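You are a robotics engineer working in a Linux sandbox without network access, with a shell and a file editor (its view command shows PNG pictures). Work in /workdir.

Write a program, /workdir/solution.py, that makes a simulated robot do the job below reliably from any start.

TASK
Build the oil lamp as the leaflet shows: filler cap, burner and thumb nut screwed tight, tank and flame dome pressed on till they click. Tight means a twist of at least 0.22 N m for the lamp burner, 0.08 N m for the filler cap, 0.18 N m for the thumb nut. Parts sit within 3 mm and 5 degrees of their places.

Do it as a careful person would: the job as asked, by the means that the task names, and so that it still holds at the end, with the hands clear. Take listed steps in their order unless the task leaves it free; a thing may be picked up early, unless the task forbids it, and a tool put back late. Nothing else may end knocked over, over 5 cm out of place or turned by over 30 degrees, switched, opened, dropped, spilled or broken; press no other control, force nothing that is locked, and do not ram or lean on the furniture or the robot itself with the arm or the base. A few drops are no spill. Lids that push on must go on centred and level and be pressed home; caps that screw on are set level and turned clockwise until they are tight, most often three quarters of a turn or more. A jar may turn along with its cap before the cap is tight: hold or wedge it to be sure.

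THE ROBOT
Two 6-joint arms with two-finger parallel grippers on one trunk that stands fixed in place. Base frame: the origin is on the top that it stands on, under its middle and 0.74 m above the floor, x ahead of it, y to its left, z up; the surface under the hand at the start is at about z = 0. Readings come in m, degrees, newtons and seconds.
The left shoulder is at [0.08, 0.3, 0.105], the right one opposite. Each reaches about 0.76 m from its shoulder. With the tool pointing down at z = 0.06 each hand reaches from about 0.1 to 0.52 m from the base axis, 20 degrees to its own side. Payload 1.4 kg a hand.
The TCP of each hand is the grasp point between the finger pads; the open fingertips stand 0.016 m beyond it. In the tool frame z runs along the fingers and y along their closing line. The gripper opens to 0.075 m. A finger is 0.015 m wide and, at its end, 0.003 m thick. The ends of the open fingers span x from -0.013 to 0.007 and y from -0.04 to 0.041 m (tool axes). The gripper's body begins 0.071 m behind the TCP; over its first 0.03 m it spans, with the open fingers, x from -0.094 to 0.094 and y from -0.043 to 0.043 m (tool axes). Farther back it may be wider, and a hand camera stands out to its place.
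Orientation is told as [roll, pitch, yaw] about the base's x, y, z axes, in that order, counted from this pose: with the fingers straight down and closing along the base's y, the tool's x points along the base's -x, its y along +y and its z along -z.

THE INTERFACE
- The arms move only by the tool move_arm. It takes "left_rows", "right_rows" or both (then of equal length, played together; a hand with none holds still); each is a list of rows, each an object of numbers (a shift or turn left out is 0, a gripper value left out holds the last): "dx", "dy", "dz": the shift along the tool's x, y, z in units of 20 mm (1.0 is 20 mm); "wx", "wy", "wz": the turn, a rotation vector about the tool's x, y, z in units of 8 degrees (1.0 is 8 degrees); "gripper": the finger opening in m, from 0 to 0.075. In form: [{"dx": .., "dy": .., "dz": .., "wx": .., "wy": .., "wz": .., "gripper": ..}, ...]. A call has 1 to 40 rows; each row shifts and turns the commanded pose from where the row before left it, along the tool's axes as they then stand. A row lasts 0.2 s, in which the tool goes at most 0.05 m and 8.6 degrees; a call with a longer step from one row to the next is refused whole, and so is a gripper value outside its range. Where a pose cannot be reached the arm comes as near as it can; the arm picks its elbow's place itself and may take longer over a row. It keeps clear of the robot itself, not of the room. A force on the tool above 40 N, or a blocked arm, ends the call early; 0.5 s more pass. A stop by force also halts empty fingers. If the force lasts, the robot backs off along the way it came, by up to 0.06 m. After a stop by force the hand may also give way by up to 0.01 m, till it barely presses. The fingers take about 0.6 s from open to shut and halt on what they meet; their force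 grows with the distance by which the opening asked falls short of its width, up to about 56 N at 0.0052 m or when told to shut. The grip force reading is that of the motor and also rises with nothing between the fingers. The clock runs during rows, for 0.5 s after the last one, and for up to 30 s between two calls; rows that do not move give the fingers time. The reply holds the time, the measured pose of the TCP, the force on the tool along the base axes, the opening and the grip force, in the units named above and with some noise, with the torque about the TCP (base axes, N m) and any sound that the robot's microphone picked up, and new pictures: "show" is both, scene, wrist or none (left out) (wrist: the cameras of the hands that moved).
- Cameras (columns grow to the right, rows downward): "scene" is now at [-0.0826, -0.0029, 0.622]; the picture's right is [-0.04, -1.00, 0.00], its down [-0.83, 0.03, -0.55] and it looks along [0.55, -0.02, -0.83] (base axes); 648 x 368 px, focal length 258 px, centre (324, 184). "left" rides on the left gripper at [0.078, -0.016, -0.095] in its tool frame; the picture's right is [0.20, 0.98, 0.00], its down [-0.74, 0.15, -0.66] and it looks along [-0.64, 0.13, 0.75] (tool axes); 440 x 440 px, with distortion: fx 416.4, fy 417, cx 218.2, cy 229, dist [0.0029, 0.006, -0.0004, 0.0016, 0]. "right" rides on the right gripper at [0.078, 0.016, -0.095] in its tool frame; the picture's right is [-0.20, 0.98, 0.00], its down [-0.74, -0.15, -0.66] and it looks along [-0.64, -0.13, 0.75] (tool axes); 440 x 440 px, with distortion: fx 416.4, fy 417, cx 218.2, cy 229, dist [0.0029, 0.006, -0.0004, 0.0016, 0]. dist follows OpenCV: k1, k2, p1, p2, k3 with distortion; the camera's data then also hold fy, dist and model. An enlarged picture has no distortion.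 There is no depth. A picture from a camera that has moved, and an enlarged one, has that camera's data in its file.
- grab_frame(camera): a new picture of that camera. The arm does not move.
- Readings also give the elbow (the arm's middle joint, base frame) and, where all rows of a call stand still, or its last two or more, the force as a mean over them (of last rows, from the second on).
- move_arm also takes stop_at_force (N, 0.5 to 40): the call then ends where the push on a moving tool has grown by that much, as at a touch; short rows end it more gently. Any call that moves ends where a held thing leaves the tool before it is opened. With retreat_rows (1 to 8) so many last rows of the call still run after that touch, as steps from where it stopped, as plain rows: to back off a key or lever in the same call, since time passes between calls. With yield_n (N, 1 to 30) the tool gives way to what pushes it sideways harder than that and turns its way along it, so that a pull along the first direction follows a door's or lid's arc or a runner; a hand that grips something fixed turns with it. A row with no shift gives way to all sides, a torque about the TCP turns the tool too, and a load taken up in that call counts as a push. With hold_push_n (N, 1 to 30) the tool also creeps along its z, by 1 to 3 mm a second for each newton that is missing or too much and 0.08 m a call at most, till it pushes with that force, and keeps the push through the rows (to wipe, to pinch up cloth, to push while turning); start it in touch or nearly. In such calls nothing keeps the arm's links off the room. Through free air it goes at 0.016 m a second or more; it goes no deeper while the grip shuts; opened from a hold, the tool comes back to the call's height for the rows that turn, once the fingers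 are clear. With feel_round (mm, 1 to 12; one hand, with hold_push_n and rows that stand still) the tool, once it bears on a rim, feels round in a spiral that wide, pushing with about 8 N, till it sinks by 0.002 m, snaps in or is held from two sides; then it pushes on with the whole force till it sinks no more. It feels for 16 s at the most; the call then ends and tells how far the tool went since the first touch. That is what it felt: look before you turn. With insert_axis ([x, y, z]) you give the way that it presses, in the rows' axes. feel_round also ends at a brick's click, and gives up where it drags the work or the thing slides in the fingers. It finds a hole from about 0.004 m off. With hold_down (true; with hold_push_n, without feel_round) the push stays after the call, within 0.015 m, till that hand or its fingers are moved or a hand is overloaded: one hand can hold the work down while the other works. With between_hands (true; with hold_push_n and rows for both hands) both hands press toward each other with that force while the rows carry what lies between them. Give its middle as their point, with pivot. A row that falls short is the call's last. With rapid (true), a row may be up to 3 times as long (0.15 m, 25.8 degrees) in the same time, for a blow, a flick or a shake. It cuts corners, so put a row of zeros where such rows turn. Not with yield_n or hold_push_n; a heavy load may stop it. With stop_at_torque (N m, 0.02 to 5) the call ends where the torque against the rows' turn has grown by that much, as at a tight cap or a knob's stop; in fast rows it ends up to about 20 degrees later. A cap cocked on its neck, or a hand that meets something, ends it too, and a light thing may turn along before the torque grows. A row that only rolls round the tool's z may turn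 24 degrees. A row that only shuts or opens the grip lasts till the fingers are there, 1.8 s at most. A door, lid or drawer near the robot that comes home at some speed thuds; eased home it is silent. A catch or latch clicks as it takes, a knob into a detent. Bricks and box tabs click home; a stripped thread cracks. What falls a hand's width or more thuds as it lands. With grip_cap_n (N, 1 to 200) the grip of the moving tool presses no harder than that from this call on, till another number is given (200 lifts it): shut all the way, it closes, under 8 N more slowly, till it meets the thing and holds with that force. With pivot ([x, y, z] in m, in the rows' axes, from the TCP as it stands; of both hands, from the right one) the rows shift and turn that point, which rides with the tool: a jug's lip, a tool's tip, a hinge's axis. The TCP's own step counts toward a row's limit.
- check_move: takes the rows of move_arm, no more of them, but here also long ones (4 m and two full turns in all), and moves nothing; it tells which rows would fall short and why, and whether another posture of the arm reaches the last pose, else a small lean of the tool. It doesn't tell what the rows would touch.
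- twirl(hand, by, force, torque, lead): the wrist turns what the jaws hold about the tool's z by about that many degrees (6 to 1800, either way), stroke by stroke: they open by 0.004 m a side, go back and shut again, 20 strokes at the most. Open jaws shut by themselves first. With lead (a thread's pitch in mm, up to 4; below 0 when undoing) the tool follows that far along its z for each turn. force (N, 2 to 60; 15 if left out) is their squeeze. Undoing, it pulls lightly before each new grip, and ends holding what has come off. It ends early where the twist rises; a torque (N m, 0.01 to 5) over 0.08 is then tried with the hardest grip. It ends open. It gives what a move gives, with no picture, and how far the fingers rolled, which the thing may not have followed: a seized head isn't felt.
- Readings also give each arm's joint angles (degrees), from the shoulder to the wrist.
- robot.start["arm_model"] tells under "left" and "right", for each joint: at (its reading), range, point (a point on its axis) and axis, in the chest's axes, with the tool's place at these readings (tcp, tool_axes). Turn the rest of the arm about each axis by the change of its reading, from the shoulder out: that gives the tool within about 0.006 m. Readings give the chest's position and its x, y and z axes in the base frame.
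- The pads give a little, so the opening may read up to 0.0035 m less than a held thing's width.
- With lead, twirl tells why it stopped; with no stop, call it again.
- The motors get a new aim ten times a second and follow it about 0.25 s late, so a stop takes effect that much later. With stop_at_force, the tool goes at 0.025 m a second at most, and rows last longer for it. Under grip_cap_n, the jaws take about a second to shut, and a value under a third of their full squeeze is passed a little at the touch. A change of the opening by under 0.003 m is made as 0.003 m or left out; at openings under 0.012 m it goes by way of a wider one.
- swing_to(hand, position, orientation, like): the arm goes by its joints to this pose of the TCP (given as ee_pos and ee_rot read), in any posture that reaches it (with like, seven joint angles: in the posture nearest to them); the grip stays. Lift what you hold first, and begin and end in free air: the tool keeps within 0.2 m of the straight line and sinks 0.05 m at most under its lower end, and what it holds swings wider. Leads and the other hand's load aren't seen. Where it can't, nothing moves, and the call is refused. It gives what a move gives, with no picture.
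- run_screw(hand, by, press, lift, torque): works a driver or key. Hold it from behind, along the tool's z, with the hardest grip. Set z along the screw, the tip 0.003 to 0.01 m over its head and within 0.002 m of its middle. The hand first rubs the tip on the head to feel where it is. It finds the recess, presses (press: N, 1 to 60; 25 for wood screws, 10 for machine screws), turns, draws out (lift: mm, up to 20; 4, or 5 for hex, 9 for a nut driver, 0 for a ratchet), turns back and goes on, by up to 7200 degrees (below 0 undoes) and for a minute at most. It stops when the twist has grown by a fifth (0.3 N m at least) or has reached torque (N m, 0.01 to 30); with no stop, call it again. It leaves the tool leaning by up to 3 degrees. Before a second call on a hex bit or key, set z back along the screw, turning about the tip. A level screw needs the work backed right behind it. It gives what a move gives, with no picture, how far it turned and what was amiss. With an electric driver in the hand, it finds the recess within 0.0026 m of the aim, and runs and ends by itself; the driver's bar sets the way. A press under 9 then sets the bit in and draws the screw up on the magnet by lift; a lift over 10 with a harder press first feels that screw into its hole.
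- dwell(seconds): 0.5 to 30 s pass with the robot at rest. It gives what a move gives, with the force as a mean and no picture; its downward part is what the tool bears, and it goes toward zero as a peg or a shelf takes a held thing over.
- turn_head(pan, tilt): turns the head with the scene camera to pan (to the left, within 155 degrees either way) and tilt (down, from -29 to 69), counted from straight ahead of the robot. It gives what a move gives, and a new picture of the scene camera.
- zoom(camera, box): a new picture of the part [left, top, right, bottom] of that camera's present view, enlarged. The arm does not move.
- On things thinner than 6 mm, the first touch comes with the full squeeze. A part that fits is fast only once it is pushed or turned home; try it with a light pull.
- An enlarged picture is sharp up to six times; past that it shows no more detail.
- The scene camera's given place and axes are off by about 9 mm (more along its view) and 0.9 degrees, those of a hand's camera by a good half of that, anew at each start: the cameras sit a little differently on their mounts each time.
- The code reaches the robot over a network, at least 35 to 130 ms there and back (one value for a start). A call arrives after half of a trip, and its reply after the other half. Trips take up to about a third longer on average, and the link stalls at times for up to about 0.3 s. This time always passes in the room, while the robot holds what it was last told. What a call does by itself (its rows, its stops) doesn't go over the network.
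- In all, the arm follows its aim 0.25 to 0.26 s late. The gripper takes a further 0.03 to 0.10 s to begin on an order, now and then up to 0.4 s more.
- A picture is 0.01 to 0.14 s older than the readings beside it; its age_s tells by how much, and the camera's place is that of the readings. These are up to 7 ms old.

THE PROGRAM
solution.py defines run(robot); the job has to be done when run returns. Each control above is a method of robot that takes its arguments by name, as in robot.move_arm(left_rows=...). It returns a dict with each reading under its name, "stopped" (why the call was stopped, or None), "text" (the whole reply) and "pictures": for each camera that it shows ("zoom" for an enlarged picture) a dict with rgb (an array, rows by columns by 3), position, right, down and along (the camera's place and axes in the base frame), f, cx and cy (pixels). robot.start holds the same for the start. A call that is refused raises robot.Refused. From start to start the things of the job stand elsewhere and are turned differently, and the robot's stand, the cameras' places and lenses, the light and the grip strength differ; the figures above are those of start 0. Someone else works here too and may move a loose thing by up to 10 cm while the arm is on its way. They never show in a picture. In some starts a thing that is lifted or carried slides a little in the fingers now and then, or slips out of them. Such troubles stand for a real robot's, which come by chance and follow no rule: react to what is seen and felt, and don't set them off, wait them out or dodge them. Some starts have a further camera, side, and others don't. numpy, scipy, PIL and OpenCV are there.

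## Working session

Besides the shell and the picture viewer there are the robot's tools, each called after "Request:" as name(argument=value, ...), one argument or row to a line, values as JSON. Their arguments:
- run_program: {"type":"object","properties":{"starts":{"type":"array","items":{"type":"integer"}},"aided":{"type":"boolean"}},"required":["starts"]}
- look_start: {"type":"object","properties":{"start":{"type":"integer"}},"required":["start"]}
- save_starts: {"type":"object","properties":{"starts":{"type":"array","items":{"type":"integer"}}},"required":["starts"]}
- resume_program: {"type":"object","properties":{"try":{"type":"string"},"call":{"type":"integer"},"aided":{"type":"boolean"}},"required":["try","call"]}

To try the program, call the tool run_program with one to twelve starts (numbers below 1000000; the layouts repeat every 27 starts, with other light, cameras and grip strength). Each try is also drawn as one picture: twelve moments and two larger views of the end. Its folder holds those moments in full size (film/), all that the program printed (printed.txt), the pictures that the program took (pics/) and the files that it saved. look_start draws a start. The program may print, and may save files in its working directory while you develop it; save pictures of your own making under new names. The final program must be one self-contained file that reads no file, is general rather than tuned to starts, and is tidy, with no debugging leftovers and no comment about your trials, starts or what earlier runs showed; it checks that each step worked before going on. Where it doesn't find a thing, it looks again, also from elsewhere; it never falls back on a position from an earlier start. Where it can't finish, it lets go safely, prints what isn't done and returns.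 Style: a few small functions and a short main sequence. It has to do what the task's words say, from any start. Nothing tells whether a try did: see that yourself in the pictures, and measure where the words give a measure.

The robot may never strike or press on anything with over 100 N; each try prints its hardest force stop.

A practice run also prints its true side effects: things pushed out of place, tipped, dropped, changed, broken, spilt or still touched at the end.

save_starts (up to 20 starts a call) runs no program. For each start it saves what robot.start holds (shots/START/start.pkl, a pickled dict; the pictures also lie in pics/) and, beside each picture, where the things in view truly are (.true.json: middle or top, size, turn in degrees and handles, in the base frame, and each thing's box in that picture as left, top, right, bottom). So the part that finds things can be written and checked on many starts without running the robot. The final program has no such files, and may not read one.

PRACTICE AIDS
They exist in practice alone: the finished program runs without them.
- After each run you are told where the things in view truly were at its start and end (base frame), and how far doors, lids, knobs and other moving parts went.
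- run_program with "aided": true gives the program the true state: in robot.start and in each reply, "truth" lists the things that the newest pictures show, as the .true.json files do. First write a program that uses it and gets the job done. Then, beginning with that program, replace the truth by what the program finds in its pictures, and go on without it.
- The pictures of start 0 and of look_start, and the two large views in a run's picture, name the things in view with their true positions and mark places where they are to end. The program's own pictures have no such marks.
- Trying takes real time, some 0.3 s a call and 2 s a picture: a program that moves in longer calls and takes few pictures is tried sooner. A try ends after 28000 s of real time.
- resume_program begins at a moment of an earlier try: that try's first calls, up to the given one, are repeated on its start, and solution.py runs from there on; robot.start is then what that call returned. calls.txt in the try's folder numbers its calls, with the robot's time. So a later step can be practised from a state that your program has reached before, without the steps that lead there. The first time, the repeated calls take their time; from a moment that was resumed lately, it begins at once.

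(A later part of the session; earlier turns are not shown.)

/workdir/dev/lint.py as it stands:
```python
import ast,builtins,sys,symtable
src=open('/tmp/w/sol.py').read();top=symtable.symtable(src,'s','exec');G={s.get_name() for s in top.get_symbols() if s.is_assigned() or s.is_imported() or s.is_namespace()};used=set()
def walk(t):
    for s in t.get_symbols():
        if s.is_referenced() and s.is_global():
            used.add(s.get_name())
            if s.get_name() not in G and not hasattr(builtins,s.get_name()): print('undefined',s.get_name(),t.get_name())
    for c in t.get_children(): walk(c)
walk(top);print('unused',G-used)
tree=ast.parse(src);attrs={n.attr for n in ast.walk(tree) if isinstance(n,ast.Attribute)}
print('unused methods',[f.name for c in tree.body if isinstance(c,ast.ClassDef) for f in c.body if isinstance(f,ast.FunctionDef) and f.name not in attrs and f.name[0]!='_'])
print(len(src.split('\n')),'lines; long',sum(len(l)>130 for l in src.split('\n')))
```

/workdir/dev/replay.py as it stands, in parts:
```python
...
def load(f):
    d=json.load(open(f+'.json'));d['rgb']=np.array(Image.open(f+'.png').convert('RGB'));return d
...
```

```bash
cd /workdir && sed -n '95,113p;131,152p;170,190p;208,230p;248,282p' runs/042_start138/trace.txt | cut -c1-260; grep -n "def make_trunk" -A14 src/b_things.py; grep -n "def make_plates" -A10 src/b_things.py
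```

```text
> slide_on (real 256s)
> take stand left w66 f3 t0 a0 (real 256s)
#98 t195  L n1 {'grip_cap_n': 200} p [305.4 320.4 182.1] F [-0.4 -0.9  0.6] M [0.01, -0.03, 0.04] g74.7/0 
#100 t198  L n13  p [408.3 277.7 175.3] F [-2.1  0.8 -1. ] M [0.0, 0.03, 0.01] g74.7/0 
#101 t200  L n8  p [399.9 228.7  88.1] F [-2.3  0.9 -0.8] M [-0.02, -0.05, -0.02] g74.7/0 
  #102 look L: fingers 0.70/0.1, stand 0.65/0.3, burner 0.63/0.2, chimney 0.40/1.3 
#103 t203  L n6  p [402.1 230.9  57.6] F [-0.2  0.3  0.4] M [0.0, 0.02, 0.0] g74.7/0 
  #104 look L: fingers 0.67/0.1, stand 0.62/0.8 
#105 t204  L n3 {'stop_at_force': 20} p [400.9 231.3  47.5] F [0.4 0.3 0.9] M [0.0, 0.03, -0.02] g74.7/0 
#106 t206  L n4 {'stop_at_force': 15} p [400.7 230.3  29.9] F [-0.3 -0.2  0.7] M [0.05, 0.03, -0.01] g74.7/0 
#107 t207  L n3 {'stop_at_force': 20} p [400.3 230.5  26.4] F [-2.   0.4  0.6] M [0.0, 0.02, 0.03] g74.7/0 
#108 t208  L n3 {'stop_at_force': 20} p [400.5 231.2  27.6] F [ 1.  -0.8 -0.4] M [0.0, 0.03, -0.03] g74.7/0 
#109 t210  L n1 {'grip_cap_n': 200} p [400.5 230.8  27.5] F [-1.7  0.2  0.1] M [0.16, -0.96, -0.1] g67.4/51 
#110 t220  L n40 {'stop_at_force': 25} p [204.2 151.4  35.7] F [ 0.6  1.2 -7.9] M [-0.35, 0.18, 0.03] g67.9/51 stopped in row 39: 
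#111 t221  L n1  p [205.6 151.3  35.1] F [ 0.4  1.  -7.2] M [-0.35, 0.2, 0.0] g67.6/51 
> let_go left (real 300s)
#112 t222  L n1 {'grip_cap_n': 200} p [205.1 151.8  35.2] F [ 0.5 -0.2 -2.2] M [-0.02, -0.01, 0.04] g75.0/0 
#113 t223  L n6  p [204.5 150.9  70.5] F [ 0.2  0.  -1.1] M [0.0, -0.01, 0.04] g75.0/0 
  #114 look L: fingers 0.71/0.1, stand 0.38/1.3, rack 0.39/3.9 
> slide_on (real 352s)
#138 t262  L n16  p [326.9 211.6 403.6] F [-0.4 -0.2 -1.4] M [-0.02, 0.06, 0.02] g75.0/0 
#139 t264  L n8  p [342.  297.6 508.8] F [-0.5 -1.  -1.4] M [-0.05, 0.0, 0.05] g75.0/0 
  ask l w66 f0 t-5 a0 0.008 True
  ask r w66 f1 t10 a0 0.008 True
> take stand left w66 f3 t0 a0 (real 366s)
#142 t266  L n1 {'grip_cap_n': 200} p [342.  297.6 508.9] F [-0.5 -0.9 -1.5] M [-0.03, 0.01, -0.03] g75.0/0 
#144 t269  L n16  p [318.  160.5 201. ] F [-0.   0.5  0. ] M [-0.01, -0.02, -0.03] g75.0/0 
#145 t272  L n10  p [203.4 153.8  90. ] F [0.4 0.4 0.8] M [0.01, -0.02, -0.01] g75.0/0 
  #146 look L: fingers 0.68/0.1, stand 0.51/0.6, rack 0.41/1.7, burner 0.69/0.3 
#147 t274  L n6  p [204.9 151.7  59.9] F [-0.1  0.1  0.9] M [0.07, 0.0, 0.0] g75.0/0 
  #148 look L: fingers 0.63/0.1, stand 0.53/0.9 
#149 t276  L n3 {'stop_at_force': 20} p [204.8 152.   49.7] F [ 0.5 -0.1  0.5] M [0.03, -0.01, 0.01] g75.0/0 
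#150 t278  L n4 {'stop_at_force': 15} p [205.1 152.3  32.3] F [-0.2 -0.2  1.4] M [0.04, 0.03, 0.0] g75.0/0 
#151 t279  L n3 {'stop_at_force': 20} p [204.1 152.5  29.7] F [-0.1  0.4  0.9] M [0.04, -0.01, -0.04] g75.0/0 
#152 t280  L n1 {'grip_cap_n': 200} p [204.5 151.2  29.9] F [-2.   3.2  1.6] M [-0.76, -0.3, 0.03] g67.4/51 
#153 t283  L n25 {'stop_at_force': 25} p [191.4 131.   36.3] F [-2.3  1.3 -1. ] M [-0.6, -0.58, 0.28] g67.9/51 stopped in row 15: 
#154 t284  L n1  p [191.3 131.2  36.2] F [-1.8  1.3 -2. ] M [-0.56, -0.51, 0.28] g67.9/52 
> let_go left (real 393s)
#155 t285  L n1 {'grip_cap_n': 200} p [191.  131.4  36.2] F [ 0.   0.3 -0.5] M [0.05, -0.04, 0.01] g75.0/0 
#156 t287  L n6  p [192.8 129.6  71. ] F [ 0.3  0.3 -0.6] M [-0.01, -0.03, -0.01] g75.0/0 
  #157 look L: fingers 0.74/0.1, stand 0.41/1.3, rack 0.66/0.4 
> slide_on (real 442s)
#181 t328  R n18  p [ 364.9 -186.6  412.9] F [-0.1 -0.1 -0.8] M [0.02, 0.06, -0.02] g74.5/0 
#182 t330  R n9  p [ 340.4 -299.   511.6] F [-0.2  0.5  1. ] M [0.01, 0.04, 0.03] g74.5/0 
  ask l w66 f0 t0 a0 0.008 True
> take stand left w66 f0 t5 a0 (real 460s)
#184 t332  L n1 {'grip_cap_n': 200} p [340.8 295.6 510.1] F [-0.5 -0.2 -0. ] M [-0.03, 0.03, -0.01] g75.0/0 
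#186 t339  L n31  p [170.8  13.  239.1] F [0.4 0.2 0.7] M [-0.03, 0.01, -0.03] g75.0/0 
#187 t341  L n11  p [130.4  94.5  87.4] F [0.5 0.3 0.2] M [-0.03, 0.04, -0.01] g75.0/0 
  #188 look L: fingers 0.63/0.1, stand 0.47/2.2 
#189 t343  L n5  p [128.8  89.5  59.7] F [0.4 0.4 0.4] M [-0.01, 0.01, 0.0] g75.0/0 
  #190 look L: fingers 0.54/0.1, stand 0.52/0.7 
#191 t345  L n3 {'stop_at_force': 20} p [128.9  89.4  49.8] F [0.1 0.4 0.8] M [0.0, 0.03, -0.01] g75.0/0 
#192 t347  L n4 {'stop_at_force': 15} p [127.1  88.4  30.8] F [0.1 0.3 0.8] M [0.02, 0.02, -0.02] g75.0/0 
#193 t348  L n3 {'stop_at_force': 20} p [126.7  89.1  28.7] F [-0.   1.6 -0.5] M [-0.01, 0.06, 0.01] g75.0/0 
#194 t349  L n1 {'grip_cap_n': 200} p [126.9  89.   28.6] F [-1.   4.   0.2] M [-0.9, -0.33, -0.09] g67.4/51 
#195 t353  L n25 {'stop_at_force': 25} p [136.2  47.8  36.5] F [-3.8 -1.4  0.2] M [-0.4, -1.03, 0.09] g67.6/51 stopped in row 16: 
#196 t354  L n1  p [136.1  47.8  36.4] F [-4.2 -0.7  0.9] M [-0.51, -0.9, 0.07] g67.6/51 
> let_go left (real 498s)
#197 t355  L n1 {'grip_cap_n': 200} p [136.2  49.   35.7] F [-0.9 -1.2  0.1] M [-0.04, 0.01, 0.05] g75.0/0 
#198 t357  L n6  p [141.1  53.3  70.1] F [-0.4 -0.3 -0.7] M [-0.03, 0.02, -0.03] g75.0/0 
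  #199 look L: fingers 0.59/0.0, stand 0.50/1.8 
> slide_on (real 545s)
#223 t398  L n17  p [334.6 200.4 408.6] F [ 0.4  0.  -0.2] M [-0.01, 0.02, -0.02] g75.0/0 
#224 t400  L n8  p [340.8 298.4 509.6] F [-0.1 -0.2  0.1] M [-0.06, 0.04, 0.02] g75.0/0 
  ask r w66 f1 t0 a0 0.008 True
  ask r w66 f1 t5 a0 0.008 True
  ask r w66 f1 t-5 a0 0.008 True
> take stand left w66 f3 t0 a0 (real 562s)
#228 t402  L n1 {'grip_cap_n': 200} p [340.8 298.4 509.7] F [-0.2  0.2 -0.9] M [-0.03, 0.0, 0.0] g75.0/0 
#230 t407  L n22  p [266.8 104.2 170.9] F [0.1 0.5 0.5] M [0.02, -0.06, 0.0] g75.0/0 
#231 t410  L n9  p [181.6 108.8  89.3] F [0.2 0.3 0.3] M [-0.01, -0.01, -0.02] g75.0/0 
  #232 look L: fingers 0.73/0.1, stand 0.42/0.8, rack 0.74/1.7 
#233 t412  L n5  p [183.6 107.6  59.5] F [ 0.6 -0.3  0.3] M [0.0, 0.05, 0.0] g75.0/0 
  #234 look L: fingers 0.73/0.1, stand 0.56/0.8 
#235 t413  L n3 {'stop_at_force': 20} p [182.6 108.8  50.8] F [-0.3 -0.   0.7] M [0.02, 0.01, 0.03] g75.0/0 
#236 t415  L n4 {'stop_at_force': 15} p [182.1 108.   31.1] F [-0.4 -0.1  0.3] M [0.01, 0.01, 0.03] g75.0/0 
#237 t416  L n3 {'stop_at_force': 20} p [182.6 108.4  30.8] F [-0.9  0.7  0.3] M [0.02, 0.01, 0.04] g75.0/0 
#238 t418  L n1 {'grip_cap_n': 200} p [183.2 108.3  31. ] F [-2.9  0.5  1.3] M [-0.02, -0.62, 0.11] g67.4/51 
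#239 t422  L n25 {'stop_at_force': 25} p [184.5 105.2  38.8] F [-2.   3.2  2.8] M [-0.71, -0.97, 0.1] g67.6/51 stopped in row 19: 
#240 t423  L n1  p [184.4 105.3  38.8] F [-1.5  3.2  2.4] M [-0.86, -0.86, 0.13] g67.6/52 
> let_go left (real 591s)
#241 t424  L n1 {'grip_cap_n': 200} p [184.3 104.2  38. ] F [-0.   0.8  1. ] M [0.04, -0.01, -0.01] g75.0/0 
#242 t426  L n6  p [187.  100.7  72.3] F [ 0.6  0.  -1.1] M [0.02, -0.02, -0.04] g75.0/0 
  #243 look L: fingers 0.78/0.0, stand 0.48/0.4, rack 0.90/0.9 
> slide_on (real 642s)
#267 t467  L n17  p [337.1 214.7 414.2] F [-0.3  0.1 -1.5] M [0.0, 0.06, 0.02] g75.0/0 
#268 t469  L n9  p [338.5 298.3 511. ] F [ 0.  -0.7  0.9] M [-0.03, 0.05, 0.03] g75.0/0 
  ask r w66 f1 t0 a0 0.008 True
  ask r w66 f1 t5 a0 0.008 True
  ask r w66 f1 t-5 a0 0.008 True
  ask l w66 f0 t20 a0 0.008 True
  ask r w66 f1 t10 a0 0.008 True
> take stand left w66 f2 t-5 a0 (real 659s)
#274 t471  L n1 {'grip_cap_n': 200} p [338.5 298.2 511. ] F [-0.3 -0.8  1.1] M [0.01, 0.05, 0.05] g75.0/0 
#276 t478  L n28  p [209.5  92.7 171.8] F [-0.1  0.3  0.1] M [-0.03, 0.02, 0.05] g75.0/0 
#277 t480  L n8  p [182.5 109.6  88. ] F [-0.1  0.1  0.9] M [0.04, 0.0, 0.02] g75.0/0 
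  #278 look L: fingers 0.60/0.1, stand 0.38/1.2 
#279 t482  L n5  p [185.6 113.3  59.2] F [-0.6 -0.1  0.5] M [0.02, 0.0, 0.04] g75.0/0 
  #280 look L: fingers 0.61/0.1, stand 0.48/1.5 
#281 t484  L n3 {'stop_at_force': 20} p [184.5 112.4  48.9] F [0.2 0.  0.5] M [0.04, 0.05, 0.03] g75.0/0 
#282 t485  L n4 {'stop_at_force': 15} p [184.2 113.5  30.9] F [-0.3 -0.   0.8] M [0.05, -0.02, 0.0] g75.0/0 
#283 t487  L n3 {'stop_at_force': 20} p [183.6 113.6  28. ] F [-0.7  1.3 -0.1] M [0.05, 0.01, -0.03] g75.0/0 
#284 t488  L n3 {'stop_at_force': 20} p [184.3 112.6  29. ] F [ 0.1  0.1 -0.5] M [0.04, -0.01, -0.04] g75.0/0 
#285 t489  L n3 {'stop_at_force': 20} p [185.  113.5  29. ] F [ 0.2 -1.9 -0.1] M [0.0, -0.02, -0.02] g75.0/0 
#286 t490  L n1 {'grip_cap_n': 200} p [184.3 114.2  28.8] F [-2.3  0.1  0.5] M [-0.46, -0.66, -0.25] g67.4/51 
#287 t496  L n25 {'stop_at_force': 25} p [204.6  85.3  34.9] F [-10.6   8.1   6.5] M [-0.8, -0.98, -0.55] g67.6/51 
#288 t497  L n3  p [204.3  87.4  35.4] F [-5.9  2.5  3.3] M [-0.78, -1.04, -0.45] g67.6/51 
> let_go left (real 696s)
#289 t498  L n1 {'grip_cap_n': 200} p [206.   86.2  34.4] F [-1.8  0.4  2. ] M [0.05, -0.02, -0.03] g75.0/0 
#290 t500  L n6  p [206.7  83.   67.5] F [ 0.1 -0.  -1.3] M [-0.03, 0.01, -0.02] g75.0/0 
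  #291 look L: fingers 0.61/0.1, stand 0.35/3.8 
#293 t510  L n40  p [303.7 279.3 277.1] F [ 0.7 -0.8  0.8] M [-0.01, -0.01, -0.04] g75.0/0 
#294 t515  L n21  p [225.4 410.5 163.3] F [ 0.2 -0.1  0.1] M [0.03, -0.01, 0.0] g75.0/0 
#295 t517  L n8  p [196.9 429.5 141.6] F [-0.  -0.2  0.7] M [0.04, -0.02, -0.03] g75.0/0 
  #296 bearings left camera False tank 0.52/1.8
  find tank False 1.1s
  #296 review gone ['tank'] tank ?
  survey stand [6,-1,0]; tank [8,4,0]; rack [413,502,50]; leaflet [610,69,131]; cap [8,0,0]; washer [9,3,-2] L13; burner [8,1,-1]; wick [6,-1,0]; collar [7,-2,0]; dome [7,-1,-1]; nut [6,-1,0]; chimney [9,-1,0]; reflector [8,1,0] L51
!! OVERTIME
109:def make_trunk():
110-    drums = [(55, (0, 15), 0, 0), (42, (0, 700), -12, 0), (60, (0, 150), 60, 300), (60, (0, 150), 60, -300)]
111-    solids = [lathe([(0, 0), (r, 0), (r, min(top, 300)), (0, min(top, 300))], (x, y, 0), 12) for r, (_, top), x, y in drums]
112-    return Thing("trunk", Mesh(*solids), "black", [drum(r + 5, *rest) for r, *rest in drums])
113-
114-
115-def make_plates():
116-    plates = [((22, 98), (y - 100, y + 100), (0, 6)) for y in (-300, 300)]
117-    return Thing("base plates", Mesh(*(box(*plate) for plate in plates)), "black", [block(*plate) for plate in plates])
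118-
119-
120-def make_round(name, colour, profile, *drums, sides=36):
121-    return Thing(name, Mesh(lathe(profile, sides=sides)), colour, [drum(r, (z0, z1)) for r, z0, z1 in drums])
122-
123-
115:def make_plates():
116-    plates = [((22, 98), (y - 100, y + 100), (0, 6)) for y in (-300, 300)]
117-    return Thing("base plates", Mesh(*(box(*plate) for plate in plates)), "black", [block(*plate) for plate in plates])
118-
119-
120-def make_round(name, colour, profile, *drums, sides=36):
121-    return Thing(name, Mesh(lathe(profile, sides=sides)), colour, [drum(r, (z0, z1)) for r, z0, z1 in drums])
122-
123-
124-def make_things():
125-    return [
```

```bash
cd /workdir && cat > /tmp/w/ends.txt <<'EOF'
127: lamp stand middle [0.211, 0.013, 0.106], turned -130.0 degrees; cork washer middle [0.198, 0.046, 0.062], turned 59.0 degrees; lamp wick middle [0.198, 0.044, 0.066], turned -108.0 degrees; chimney collar middle [0.197, 0.045, 0.092], turned 86.0 degrees; glass chimney middle [0.197, 0.047, 0.166], turned -68.0 degrees; tin reflector middle [0.257, -0.005, 0.147], turned -130.0 degrees; oil tank middle [0.187, 0.033, 0.043], turned -130.0 degrees; lamp burner middle [0.198, 0.045, 0.086], turned 123.0 degrees; flame dome middle [0.198, 0.045, 0.108], turned 159.0 degrees; filler cap middle [0.157, -0.002, 0.068], turned -37.0 degrees; thumb nut middle [0.268, -0.014, 0.207], turned 109.0 degrees
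128: lamp stand middle [0.279, -0.022, 0.106], turned -111.0 degrees; cork washer middle [0.255, 0.004, 0.062], turned -114.0 degrees; lamp wick middle [0.256, 0.004, 0.066], turned 175.0 degrees; chimney collar middle [0.256, 0.004, 0.092], turned 148.0 degrees; glass chimney middle [0.256, 0.003, 0.166], turned 126.0 degrees; tin reflector middle [0.327, -0.024, 0.147], turned -112.0 degrees; oil tank middle [0.25, -0.01, 0.043], turned -112.0 degrees; lamp burner middle [0.256, 0.005, 0.086], turned 103.0 degrees; flame dome middle [0.256, 0.005, 0.108], turned 68.0 degrees; filler cap middle [0.233, -0.053, 0.068], turned 83.0 degrees; thumb nut middle [0.341, -0.029, 0.207], turned -98.0 degrees
129: lamp stand middle [0.252, 0.021, 0.106], turned -114.0 degrees; cork washer middle [0.229, 0.049, 0.062], turned -115.0 degrees; lamp wick middle [0.23, 0.047, 0.066], turned -130.0 degrees; chimney collar middle [0.23, 0.048, 0.092], turned 74.0 degrees; glass chimney middle [0.231, 0.05, 0.166], turned -161.0 degrees; tin reflector middle [0.3, 0.016, 0.147], turned -114.0 degrees; oil tank middle [0.223, 0.033, 0.043], turned -114.0 degrees; lamp burner middle [0.23, 0.048, 0.086], turned -91.0 degrees; flame dome middle [0.23, 0.048, 0.108], turned 36.0 degrees; filler cap middle [0.204, -0.009, 0.068], turned -12.0 degrees; thumb nut middle [0.314, 0.011, 0.207], turned 51.0 degrees
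130: lamp stand middle [0.286, 0.026, 0.106], turned -108.0 degrees; cork washer middle [0.261, 0.05, 0.062], turned -97.0 degrees; lamp wick middle [0.262, 0.049, 0.066], turned -170.0 degrees; chimney collar middle [0.263, 0.05, 0.092], turned -68.0 degrees; glass chimney middle [0.261, 0.049, 0.166], turned 145.0 degrees; tin reflector middle [0.335, 0.026, 0.147], turned -109.0 degrees; oil tank middle [0.257, 0.035, 0.043], turned -109.0 degrees; lamp burner middle [0.262, 0.051, 0.086], turned 47.0 degrees; flame dome middle [0.262, 0.051, 0.108], turned 179.0 degrees; filler cap middle [0.242, -0.008, 0.068], turned -149.0 degrees; thumb nut middle [0.349, 0.022, 0.207], turned 29.0 degrees
133: lamp stand middle [0.225, 0.008, 0.106], turned -116.0 degrees; cork washer middle [0.205, 0.036, 0.062], turned -112.0 degrees; chimney collar middle [0.204, 0.035, 0.092], turned -162.0 degrees; glass chimney middle [0.204, 0.034, 0.166], turned 70.0 degrees; tin reflector middle [0.274, 0.001, 0.147], turned -117.0 degrees; oil tank middle [0.197, 0.021, 0.043], turned -116.0 degrees; lamp burner middle [0.204, 0.036, 0.086], turned -81.0 degrees; flame dome middle [0.204, 0.036, 0.108], turned -113.0 degrees; filler cap middle [0.177, -0.02, 0.068], turned -165.0 degrees; thumb nut middle [0.287, -0.005, 0.207], turned -35.0 degrees
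134: lamp stand middle [0.268, -0.033, 0.106], turned -112.0 degrees; cork washer middle [0.246, -0.006, 0.062], turned -118.0 degrees; lamp wick middle [0.246, -0.008, 0.066], turned -147.0 degrees; chimney collar middle [0.246, -0.006, 0.092], turned 165.0 degrees; glass chimney middle [0.248, -0.005, 0.166], turned 44.0 degrees; tin reflector middle [0.317, -0.036, 0.147], turned -112.0 degrees; oil tank middle [0.24, -0.022, 0.043], turned -112.0 degrees; lamp burner middle [0.246, -0.007, 0.086], turned 38.0 degrees; flame dome middle [0.246, -0.007, 0.108], turned 112.0 degrees; filler cap middle [0.222, -0.064, 0.068], turned -5.0 degrees; thumb nut middle [0.331, -0.041, 0.207], turned -165.0 degrees
135: lamp stand middle [0.302, -0.053, 0.106], turned -112.0 degrees; cork washer middle [0.279, -0.028, 0.062], turned -135.0 degrees; lamp wick middle [0.28, -0.027, 0.066], turned 168.0 degrees; chimney collar middle [0.279, -0.027, 0.092], turned -169.0 degrees; glass chimney middle [0.28, -0.028, 0.166], turned -144.0 degrees; tin reflector middle [0.351, -0.056, 0.147], turned -112.0 degrees; oil tank middle [0.273, -0.041, 0.043], turned -113.0 degrees; lamp burner middle [0.279, -0.026, 0.086], turned -4.0 degrees; flame dome middle [0.279, -0.026, 0.108], turned 39.0 degrees; filler cap middle [0.255, -0.083, 0.068], turned 138.0 degrees; thumb nut middle [0.364, -0.061, 0.207], turned 22.0 degrees
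136: lamp stand middle [0.261, 0.009, 0.106], turned -112.0 degrees; cork washer middle [0.24, 0.036, 0.062], turned 68.0 degrees; lamp wick middle [0.239, 0.036, 0.066], turned -120.0 degrees; chimney collar middle [0.237, 0.036, 0.092], turned -56.0 degrees; glass chimney middle [0.238, 0.037, 0.166], turned -99.0 degrees; tin reflector middle [0.31, 0.006, 0.147], turned -112.0 degrees; oil tank middle [0.233, 0.021, 0.043], turned -112.0 degrees; lamp burner middle [0.239, 0.036, 0.086], turned 123.0 degrees; flame dome middle [0.239, 0.036, 0.108], turned 81.0 degrees; filler cap middle [0.215, -0.022, 0.068], turned 171.0 degrees; thumb nut middle [0.324, 0.001, 0.207], turned -28.0 degrees
137: lamp stand middle [0.292, -0.11, 0.106], turned -116.0 degrees; cork washer middle [0.271, -0.082, 0.062], turned -41.0 degrees; chimney collar middle [0.27, -0.082, 0.092], turned -37.0 degrees; glass chimney middle [0.27, -0.081, 0.166], turned 92.0 degrees; tin reflector middle [0.341, -0.116, 0.147], turned -116.0 degrees; oil tank middle [0.265, -0.097, 0.043], turned -116.0 degrees; lamp burner middle [0.272, -0.082, 0.086], turned 83.0 degrees; flame dome middle [0.272, -0.082, 0.108], turned 20.0 degrees; filler cap middle [0.245, -0.138, 0.068], turned -69.0 degrees; thumb nut middle [0.354, -0.123, 0.207], turned -28.0 degrees
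138: lamp stand middle [0.194, 0.032, 0.106], turned -121.0 degrees; cork washer middle [0.177, 0.063, 0.062], turned 172.0 degrees; chimney collar middle [0.176, 0.061, 0.092], turned 45.0 degrees; glass chimney middle [0.175, 0.062, 0.166], turned -165.0 degrees; tin reflector middle [0.242, 0.021, 0.147], turned -122.0 degrees; oil tank middle [0.168, 0.048, 0.043], turned -121.0 degrees; lamp burner middle [0.176, 0.061, 0.086], turned -161.0 degrees; flame dome middle [0.176, 0.061, 0.108], turned -146.0 degrees; filler cap middle [0.144, 0.008, 0.068], turned -67.0 degrees; thumb nut middle [0.255, 0.014, 0.207], turned 18.0 degrees
EOF
python3 - <<'EOF'
import re,numpy as np
rows={}
for l in open('/tmp/w/ends.txt'):
    d={n.split()[-1]:(np.array(eval(p))*1e3,float(y)) for n,p,y in re.findall(r'(\w+ \w+) middle (\[.*?\]), turned (\S+)',l)}
    c,y=d['stand'];a=np.radians(y);R=np.array([[np.cos(a),-np.sin(a),0],[np.sin(a),np.cos(a),0],[0,0,1]])
    for n,(p,yy) in d.items():
        rows.setdefault(n,[]).append(np.r_[R.T@(p-c*(1,1,0)),yy-y])
nom=dict(tank=(0,-32),cap=(46,-32),nut=(-16,61),**{n:(-16,-32) for n in 'washer burner wick collar dome chimney'.split()})
for n,r in rows.items():
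    r=np.array(r)
    if n=='stand':continue
    m=np.array(nom.get(n,r[:,:2].mean(0)))
    print('%-9s n=%d  off (mm):'%(n,len(r)),np.round(np.hypot(*(r[:,:2]-m).T),1),' z',set(np.round(r[:,2]).astype(int).tolist()),' yaw max %.0f'%np.abs(r[:,3]).max() if n in('tank','reflector') else '')
EOF
cmp solution.py runs/041_start127/solution.py && echo "solution.py is the file that was tried"
```

```text
washer    n=10  off (mm): [1.2 0.4 0.5 1.2 1.8 1.7 1.9 2.7 0.9 2.3]  z {62} 
wick      n=7  off (mm): [2.2 1.2 1.8 2.6 2.5 1.9 1.7]  z {66} 
collar    n=10  off (mm): [0.9 1.2 1.  2.7 1.6 1.7 1.1 0.4 0.5 1.7]  z {92} 
chimney   n=10  off (mm): [1.2 1.8 2.2 2.2 2.5 3.9 2.5 1.4 0.6 0.3]  z {166} 
reflector n=10  off (mm): [0.4 1.  0.8 0.3 0.7 0.1 0.1 0.1 0.7 0.3]  z {147}  yaw max 1
tank      n=10  off (mm): [0.8 1.  1.  1.7 1.3 1.9 0.7 1.7 2.  1.5]  z {43}  yaw max 1
burner    n=10  off (mm): [1.5 1.3 1.  1.5 0.9 1.9 0.7 1.7 1.8 1.7]  z {86} 
dome      n=10  off (mm): [1.5 1.3 1.  1.5 0.9 1.9 0.7 1.7 1.8 1.7]  z {108} 
cap       n=10  off (mm): [0.3 0.6 1.  0.7 1.2 1.  0.7 1.  2.  1.5]  z {68} 
nut       n=10  off (mm): [0.  0.7 0.3 0.4 0.7 0.4 0.6 0.4 0.7 0.6]  z {207} 
solution.py is the file that was tried
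```

```bash
cd /workdir && cat > /tmp/w/dev.py <<'EOF'
import re,numpy as np
np.set_printoptions(precision=1,suppress=True,linewidth=200)
rows={}
for l in open('/tmp/w/ends.txt'):
    d={n.split()[-1]:(np.array(eval(p))*1e3,float(y)) for n,p,y in re.findall(r'(\w+ \w+) middle (\[.*?\]), turned (\S+)',l)}
    c,y=d['stand'];a=np.radians(y);R=np.array([[np.cos(a),-np.sin(a),0],[np.sin(a),np.cos(a),0],[0,0,1]])
    for n,(p,yy) in d.items():
        rows.setdefault(n,{})[l[:3]]=(R.T@(p-c*(1,1,0)))[:2]
for n,r in rows.items():
    a=np.array(list(r.values()));print(n,'mean',a.mean(0),'x',a[:,0],'y',a[:,1])
for a,b in (('washer','burner'),('wick','burner'),('collar','burner'),('chimney','collar'),('chimney','burner')):
    print(a,'from',b,np.array([np.hypot(*(rows[a][k]-rows[b][k])) for k in rows[a]]))
EOF
python3 /tmp/w/dev.py; sed -n 124,179p src/b_things.py; ls shots | head -3; python3 -c "
import json,glob
f=sorted(glob.glob('/workdir/shots/*/pics/*scene*.true.json'))[0];print(f);print(json.dumps(json.load(open(f)))[:1500])"
```

```text
stand mean [0. 0.] x [0. 0. 0. 0. 0. 0. 0. 0. 0. 0.] y [0. 0. 0. 0. 0. 0. 0. 0. 0. 0.]
washer mean [-16.3 -30.9] x [-16.9 -15.7 -16.2 -15.1 -16.4 -16.8 -14.6 -17.2 -16.  -17.8] y [-31.2 -31.7 -32.4 -31.2 -30.3 -30.5 -30.7 -29.6 -31.1 -30.5]
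wick mean [-15.5 -30.2] x [-15.4 -16.  -14.8 -14.5 -14.9 -15.9 -16.8] y [-29.9 -30.8 -30.7 -29.9 -29.8 -30.1 -30.5]
collar mean [-15.7 -31. ] x [-15.5 -16.  -15.7 -15.7 -15.1 -16.8 -15.5 -16.  -15.5 -15.6] y [-31.3 -30.8 -31.1 -29.3 -30.7 -30.5 -31.1 -32.4 -32.  -30.4]
chimney mean [-16.2 -31. ] x [-17.  -15.1 -18.  -14.1 -14.2 -18.5 -14.9 -17.3 -16.4 -15.9] y [-32.6 -30.4 -31.  -30.9 -30.3 -29.  -29.8 -31.8 -32.5 -31.7]
reflector mean [-15.5  46.5] x [-15.8 -15.3 -15.  -15.1 -15.2 -15.6 -15.6 -15.6 -16.1 -15.3] y [46.8 45.5 45.9 46.6 47.1 46.6 46.6 46.6 46.7 46.8]
tank mean [  0.  -30.8] x [ 0.1 -0.8  0.8  0.4  0.6  0.3 -0.3 -0.6  0.2 -0.3] y [-31.2 -31.4 -31.4 -30.4 -30.9 -30.1 -31.4 -30.5 -30.  -30.5]
burner mean [-16.2 -30.7] x [-16.2 -17.  -15.7 -16.4 -16.  -15.9 -16.4 -16.8 -16.4 -15.6] y [-30.5 -31.1 -31.1 -30.6 -31.1 -30.1 -31.4 -30.5 -30.3 -30.4]
dome mean [-16.2 -30.7] x [-16.2 -17.  -15.7 -16.4 -16.  -15.9 -16.4 -16.8 -16.4 -15.6] y [-30.5 -31.1 -31.1 -30.6 -31.1 -30.1 -31.4 -30.5 -30.3 -30.4]
cap mean [ 46.  -31.2] x [46.2 45.4 46.9 45.9 46.2 46.  45.4 46.  45.8 46.3] y [-31.7 -31.8 -31.6 -31.3 -30.9 -31.  -32.3 -31.  -30.  -30.5]
nut mean [-15.9  61.1] x [-16.  -15.7 -16.1 -15.7 -15.5 -16.2 -15.8 -16.2 -15.5 -16. ] y [61.  60.4 60.7 61.2 61.4 61.4 60.5 61.4 61.4 61.6]
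washer from burner [1.  1.4 1.4 1.4 1.  1.  2.  1.  1.  2.2]
wick from burner [1.  1.  1.  2.  1.  1.4 0. ]
collar from burner [1.  1.  0.  1.4 1.  1.  1.  2.  2.  0. ]
chimney from collar [2.  1.  2.2 2.2 1.  2.2 1.4 1.4 1.  1.4]
chimney from burner [2.2 2.  2.2 2.2 2.  2.8 2.2 1.4 2.2 1.4]
def make_things():
    return [
        make_stand(), make_tank(), make_rack(), make_leaflet(),
        make_round("cap", "red", [(0, 11), (8, 11), (8, 0), (12.4, 0), (12.4, 10.9), (12.2, 10.9), (12.2, 13.1),
                                  (12, 13.8), (11.5, 14.3), (10.8, 14.5), (0, 14.5)], (12.5, 0, 15)),
        make_round("washer", "cork", [(17.75, 0), (25, 0), (25, 3.5), (17.75, 3.5)], (25, 0, 3.5)),
        make_round("burner", "brass", [(0, 0), (22, 0), (22, 18), (16, 18), (16, 24), (13, 24), (13, 33), (12, 34),
                                       (8, 34), (8, 44), (6.75, 44), (5.5, 38), (5.5, 20), (0, 20)],
                   (22, 0, 18), (16, 18, 24), (13, 24, 34), (8, 34, 44)),
        make_round("wick", "white", [(0, 0), (3, 0), (4.55, 3), (4.55, 101), (3, 104), (0, 104)], (4.5, 0, 104), sides=16),
        make_round("collar", "brass", [(16.6, 0), (29, 0), (29, 19.1), (28.1, 19.6), (26.2, 16), (26.2, 4), (16.6, 4)],
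                   (29, 0, 20)),
        make_round("dome", "copper", [(7, 0), (18, 0), (18, 25), (15.2, 34), (9.05, 39.2), (7, 38.15)], (18, 0, 39)),
        make_round("nut", "brass", [(3.3, 0), (7.5, 0), (7.5, 4.2), (12.8, 4.2), (12.8, 14), (3.3, 14)], (13, 0, 14)),
        make_round("chimney", "glass", [(0, 0), (25.4, 0), (25.4, 25.5), (33.2, 43.5), (36, 60.5), (32.6, 78.3),
                                        (22.5, 104.8), (19.9, 119.5), (19.9, 160), (0, 160)],
                   (26, 0, 28), (36, 28, 85), (30, 85, 100), (23, 100, 115), (20, 115, 160)),
        make_reflector(),
    ]


FINGER = [(-62, -70, 5.9, 1.8, 24.9), (-54.3, -66.6, 6.4, 3.3, 24.9), (-42, -55.7, 6.4, 2.55, 19.8),
          (-12.2, -29.2, 6.4, 0.75, 7.4), (6.1, -13.1, 6.2, 0, 4.2), (16, -4.9, 5.5, 0.2, 2.9)]


def finger_mesh(gap):
    """Both fingers; only their outer part has edges true enough to be fitted."""
    half = gap / MM / 2
    mesh = Mesh(loft([(z, x0, x1, half + y0, half + y1) for z, x0, x1, y0, y1 in FINGER]),
                loft([(z, x0, x1, -half - y1, -half - y0) for z, x0, x1, y0, y1 in FINGER]))
    mesh.real = mesh.points[mesh.edges, 2].min(1) > -0.045
    return mesh


FINGER_BALLS = np.array([(x, y, z, r) for z, y, r, xs in (
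    (13, 1.5, 3, (3, -3)), (5, 2, 3.5, (3, -4, -10)), (-3, 2.5, 4, (2, -8, -17)), (-12, 4, 5, (1, -11, -24)),
    (-25, 7, 8, (-1, -17, -33)), (-41, 11, 10, (-4, -25, -46)), (-59, 14, 12, (-6, -32, -58, -84))) for x in xs]) * MM
BODY_BALLS = np.array([(x, y, -92, 23) for x in (-72, -44, -16) for y in (-24, 24)]
                      + [(-44, 0, z, 38) for z in (-125, -160)]) * MM
STALK_BALLS = np.array([(82, 16, -102, 23), (55, 11, -112, 12), (30, 7, -120, 12), (5, 3, -128, 12)]) * MM
LINK_BALLS = [(1, 2, 0.5, 45), (1, 2, 0.75, 45), (2, 3, 0, 60), (2, 3, 0.25, 55), (2, 3, 0.5, 50), (2, 3, 0.75, 50),
              (3, 4, 0, 55), (3, 4, 1, 45)]


def hand_balls(hand, gap):
    """Balls (x, y, z, radius) that cover the gripper and its camera, in the tool's frame."""
    finger = FINGER_BALLS + (0, gap / 2, 0, 0)
    return np.vstack([finger, finger * (1, -1, 1, 1), BODY_BALLS, STALK_BALLS * (1, SIDE[hand], 1, 1)])


def arm_balls(hand, q, balls):
    """Those balls, and others along the arm's links and round its wrist motor, in the base frame."""
    T, joints, axes = chain(hand, q)
    links = [(*joints[a] + share * (joints[b] - joints[a]), r * MM) for a, b, share, r in LINK_BALLS]
    motor = [(*joints[i] - 0.06 * SIDE[hand] * axes[4], 0.04) for i in (3, 4)]
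    return np.vstack([np.c_[carry(T, balls[:, :3]), balls[:, 3]], motor, links])
0
1
10
/workdir/shots/0/pics/000_scene.true.json
{"time_s": 0.0, "things": [{"name": "lamp stand", "centre": [0.389, -0.005, 0.106], "size": [0.162, 0.158, 0.211], "yaw": -11.0, "tilt": 0, "foot_top_z": [0.0, 0.211], "box": [285, 110, 347, 189]}, {"name": "cork washer", "centre": [0.405, 0.225, 0.02], "size": [0.05, 0.05, 0.004], "yaw": -90.0, "tilt": 0, "foot_top_z": [0.018, 0.022], "box": [230, 152, 247, 166]}, {"name": "lamp wick", "centre": [0.405, 0.295, 0.06], "size": [0.009, 0.009, 0.104], "yaw": -90.0, "tilt": 0, "foot_top_z": [0.008, 0.112], "box": [201, 137, 214, 157]}, {"name": "chimney collar", "centre": [0.193, 0.055, 0.01], "size": [0.058, 0.058, 0.02], "yaw": -116.0, "tilt": 0, "foot_top_z": [0.0, 0.02], "box": [284, 213, 308, 237]}, {"name": "glass chimney", "centre": [0.216, -0.06, 0.08], "size": [0.072, 0.072, 0.16], "yaw": 164.0, "tilt": 0, "foot_top_z": [0.0, 0.16], "box": [327, 176, 357, 225]}, {"name": "tin reflector", "centre": [0.374, 0.407, 0.023], "size": [0.1, 0.046, 0.106], "yaw": 147.0, "tilt": 45, "foot_top_z": [-0.038, 0.083], "box": [152, 151, 183, 178]}, {"name": "oil tank", "centre": [0.27, 0.184, 0.033], "size": [0.13, 0.058, 0.066], "yaw": 6.0, "tilt": 0, "foot_top_z": [0.0, 0.066], "box": [233, 172, 260, 225]}, {"name": "lamp burner", "centre": [0.249, -0.242, 0.022], "size": [0.044, 0.044, 0.044], "yaw": -96.0, "tilt": 0, "foot_top_z": [0.0, 0.044], "box": [398, 192, 417, 210]}, {"name": "flame dome", "centre": [0.455, -0.312, 0.02], "size": [0.036, 0.036, 0.039], "yaw": -34.0, "tilt": 
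```

View /workdir/runs/041_start134/film.png

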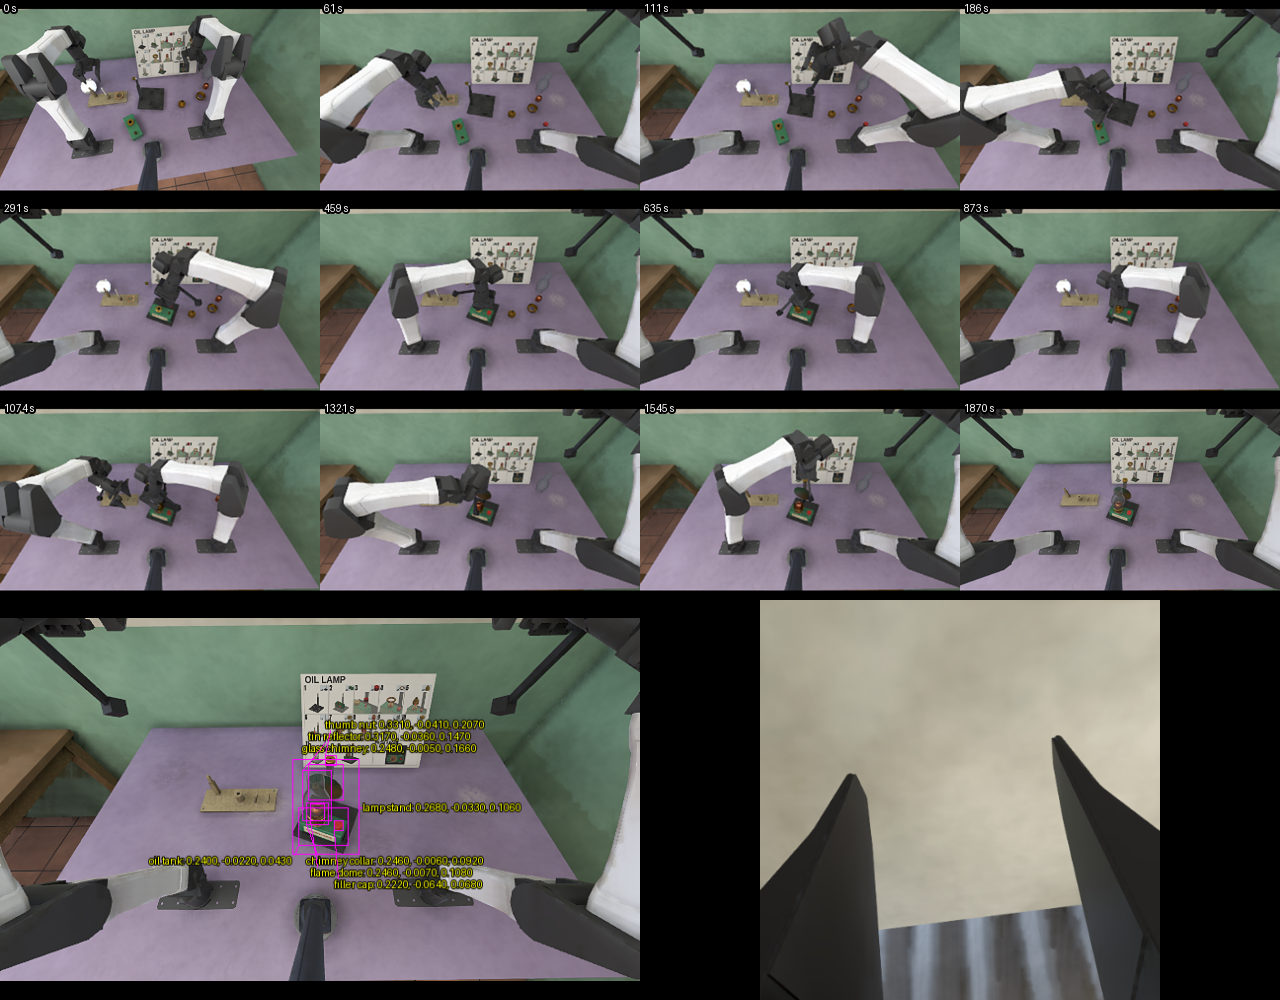

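Request:
run_program(
  starts=[140,167,194,221],
)

```text
start 140: the program ran to its end; ended at 1671 s after 975 calls; force stops 0; side effects: none; picture: runs/043_start140/film.png
truly, at the start (base frame, m): lamp stand middle [0.262, 0.027, 0.106], turned 91.0 degrees; cork washer middle [0.403, 0.23, 0.02], turned -91.0 degrees; lamp wick middle [0.405, 0.295, 0.06], turned -90.0 degrees; chimney collar middle [0.244, -0.308, 0.01], turned -131.0 degrees; glass chimney middle [0.401, -0.302, 0.08], turned 173.0 degrees; tin reflector middle [0.301, 0.341, 0.016], turned 154.0 degrees; oil tank middle [0.598, 0.111, 0.033], turned -65.0 degrees; lamp burner middle [0.139, -0.115, 0.022], turned 16.0 degrees; flame dome middle [0.483, 0.062, 0.02], turned 93.0 degrees; filler cap middle [0.389, -0.038, 0.008], turned 174.0 degrees; thumb nut middle [0.403, 0.137, 0.007], turned 66.0 degrees; leaflet middle [0.644, -0.214, 0.133], turned -92.0 degrees
truly, at the end (base frame, m): lamp stand middle [0.238, 0.015, 0.106], turned -126.0 degrees; cork washer middle [0.223, 0.047, 0.062], turned -117.0 degrees; lamp wick middle [0.222, 0.047, 0.066], turned -127.0 degrees; chimney collar middle [0.222, 0.046, 0.092], turned -130.0 degrees; glass chimney middle [0.222, 0.047, 0.166], turned -171.0 degrees; tin reflector middle [0.285, 0.0, 0.147], turned -127.0 degrees; oil tank middle [0.213, 0.033, 0.043], turned -126.0 degrees; lamp burner middle [0.223, 0.046, 0.086], turned -70.0 degrees; flame dome middle [0.223, 0.046, 0.108], turned 71.0 degrees; filler cap middle [0.186, -0.004, 0.068], turned 132.0 degrees; thumb nut middle [0.297, -0.008, 0.207], turned 54.0 degrees
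the lamp is built

start 167: the program ran to its end; ended at 1698 s after 1010 calls; force stops 0; side effects: none; picture: runs/043_start167/film.png
truly, at the start (base frame, m): lamp stand middle [0.262, 0.027, 0.106], turned 91.0 degrees; cork washer middle [0.403, 0.23, 0.02], turned -91.0 degrees; lamp wick middle [0.405, 0.295, 0.06], turned -90.0 degrees; chimney collar middle [0.244, -0.308, 0.01], turned -131.0 degrees; glass chimney middle [0.401, -0.303, 0.08], turned 173.0 degrees; tin reflector middle [0.301, 0.341, 0.016], turned 154.0 degrees; oil tank middle [0.598, 0.111, 0.033], turned -65.0 degrees; lamp burner middle [0.139, -0.115, 0.022], turned 16.0 degrees; flame dome middle [0.483, 0.062, 0.02], turned 93.0 degrees; filler cap middle [0.389, -0.038, 0.008], turned 174.0 degrees; thumb nut middle [0.403, 0.137, 0.007], turned 66.0 degrees; leaflet middle [0.644, -0.214, 0.133], turned -92.0 degrees
truly, at the end (base frame, m): lamp stand middle [0.242, 0.016, 0.106], turned -126.0 degrees; cork washer middle [0.225, 0.047, 0.062], turned -118.0 degrees; lamp wick middle [0.227, 0.046, 0.066], turned -128.0 degrees; chimney collar middle [0.226, 0.046, 0.092], turned -125.0 degrees; glass chimney middle [0.225, 0.047, 0.166], turned -157.0 degrees; tin reflector middle [0.289, 0.001, 0.147], turned -126.0 degrees; oil tank middle [0.217, 0.034, 0.043], turned -126.0 degrees; lamp burner middle [0.226, 0.047, 0.086], turned -71.0 degrees; flame dome middle [0.226, 0.047, 0.108], turned 68.0 degrees; filler cap middle [0.19, -0.004, 0.068], turned 132.0 degrees; thumb nut middle [0.301, -0.007, 0.207], turned 65.0 degrees
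the lamp is built

start 194: the program ran to its end; ended at 1502 s after 889 calls; force stops 0; side effects: none; picture: runs/043_start194/film.png
truly, at the start (base frame, m): lamp stand middle [0.262, 0.027, 0.106], turned 91.0 degrees; cork washer middle [0.403, 0.23, 0.02], turned -91.0 degrees; lamp wick middle [0.405, 0.295, 0.06], turned -90.0 degrees; chimney collar middle [0.244, -0.308, 0.01], turned -131.0 degrees; glass chimney middle [0.402, -0.306, 0.08], turned 173.0 degrees; tin reflector middle [0.301, 0.341, 0.016], turned 154.0 degrees; oil tank middle [0.598, 0.111, 0.033], turned -65.0 degrees; lamp burner middle [0.139, -0.115, 0.022], turned 16.0 degrees; flame dome middle [0.483, 0.062, 0.02], turned 93.0 degrees; filler cap middle [0.389, -0.038, 0.008], turned 174.0 degrees; thumb nut middle [0.403, 0.137, 0.007], turned 66.0 degrees; leaflet middle [0.644, -0.214, 0.133], turned -92.0 degrees
truly, at the end (base frame, m): lamp stand middle [0.237, 0.015, 0.106], turned -126.0 degrees; cork washer middle [0.22, 0.046, 0.062], turned -117.0 degrees; lamp wick middle [0.222, 0.045, 0.066], turned -142.0 degrees; chimney collar middle [0.221, 0.045, 0.092], turned -21.0 degrees; glass chimney middle [0.22, 0.045, 0.166], turned -164.0 degrees; tin reflector middle [0.283, 0.0, 0.147], turned -126.0 degrees; oil tank middle [0.212, 0.033, 0.043], turned -126.0 degrees; lamp burner middle [0.221, 0.046, 0.086], turned -71.0 degrees; flame dome middle [0.221, 0.046, 0.108], turned 58.0 degrees; filler cap middle [0.184, -0.004, 0.068], turned -168.0 degrees; thumb nut middle [0.295, -0.008, 0.207], turned 65.0 degrees
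the lamp is built

start 221: the simulator could not run this start; take another
```

```bash
cd /workdir && for d in runs/041_start127 runs/043_start140 runs/043_start194; do cmp solution.py $d/solution.py && echo "same as $d"; done; cp solution.py /tmp/w/sol.py && python3 dev/lint.py; grep -n "open(\|pickle\|imwrite\|truth\|sys.path" solution.py; for s in 140 167 194; do cat runs/043_start$s/printed.txt; done
```

```text
same as runs/041_start127
same as runs/043_start140
same as runs/043_start194
unused {'run'}
unused methods []
2476 lines; long 0
the lamp is built
the lamp is built
the lamp is built
```

View /workdir/runs/043_start140/film.png

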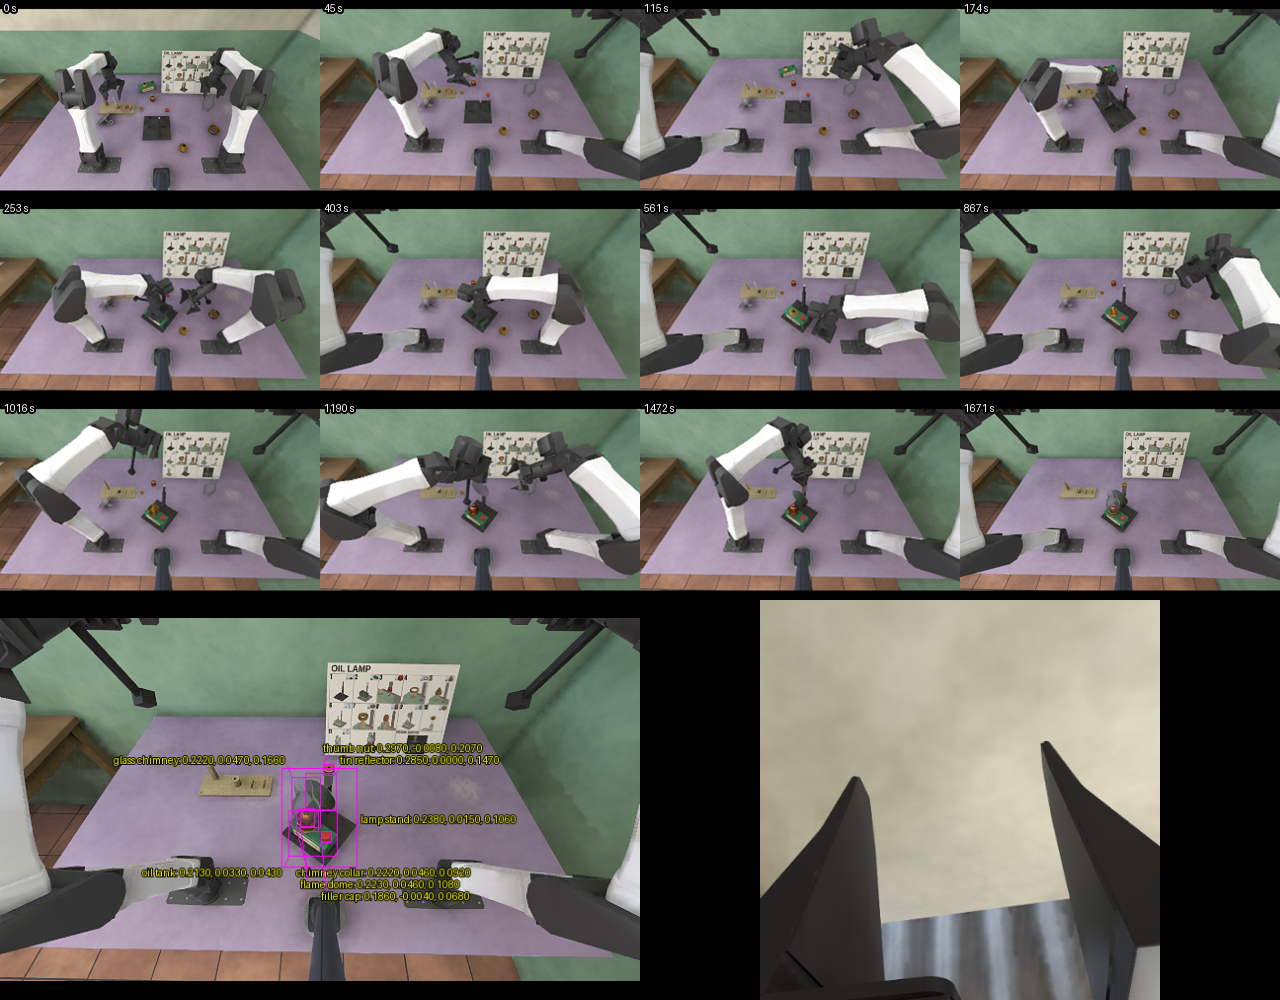

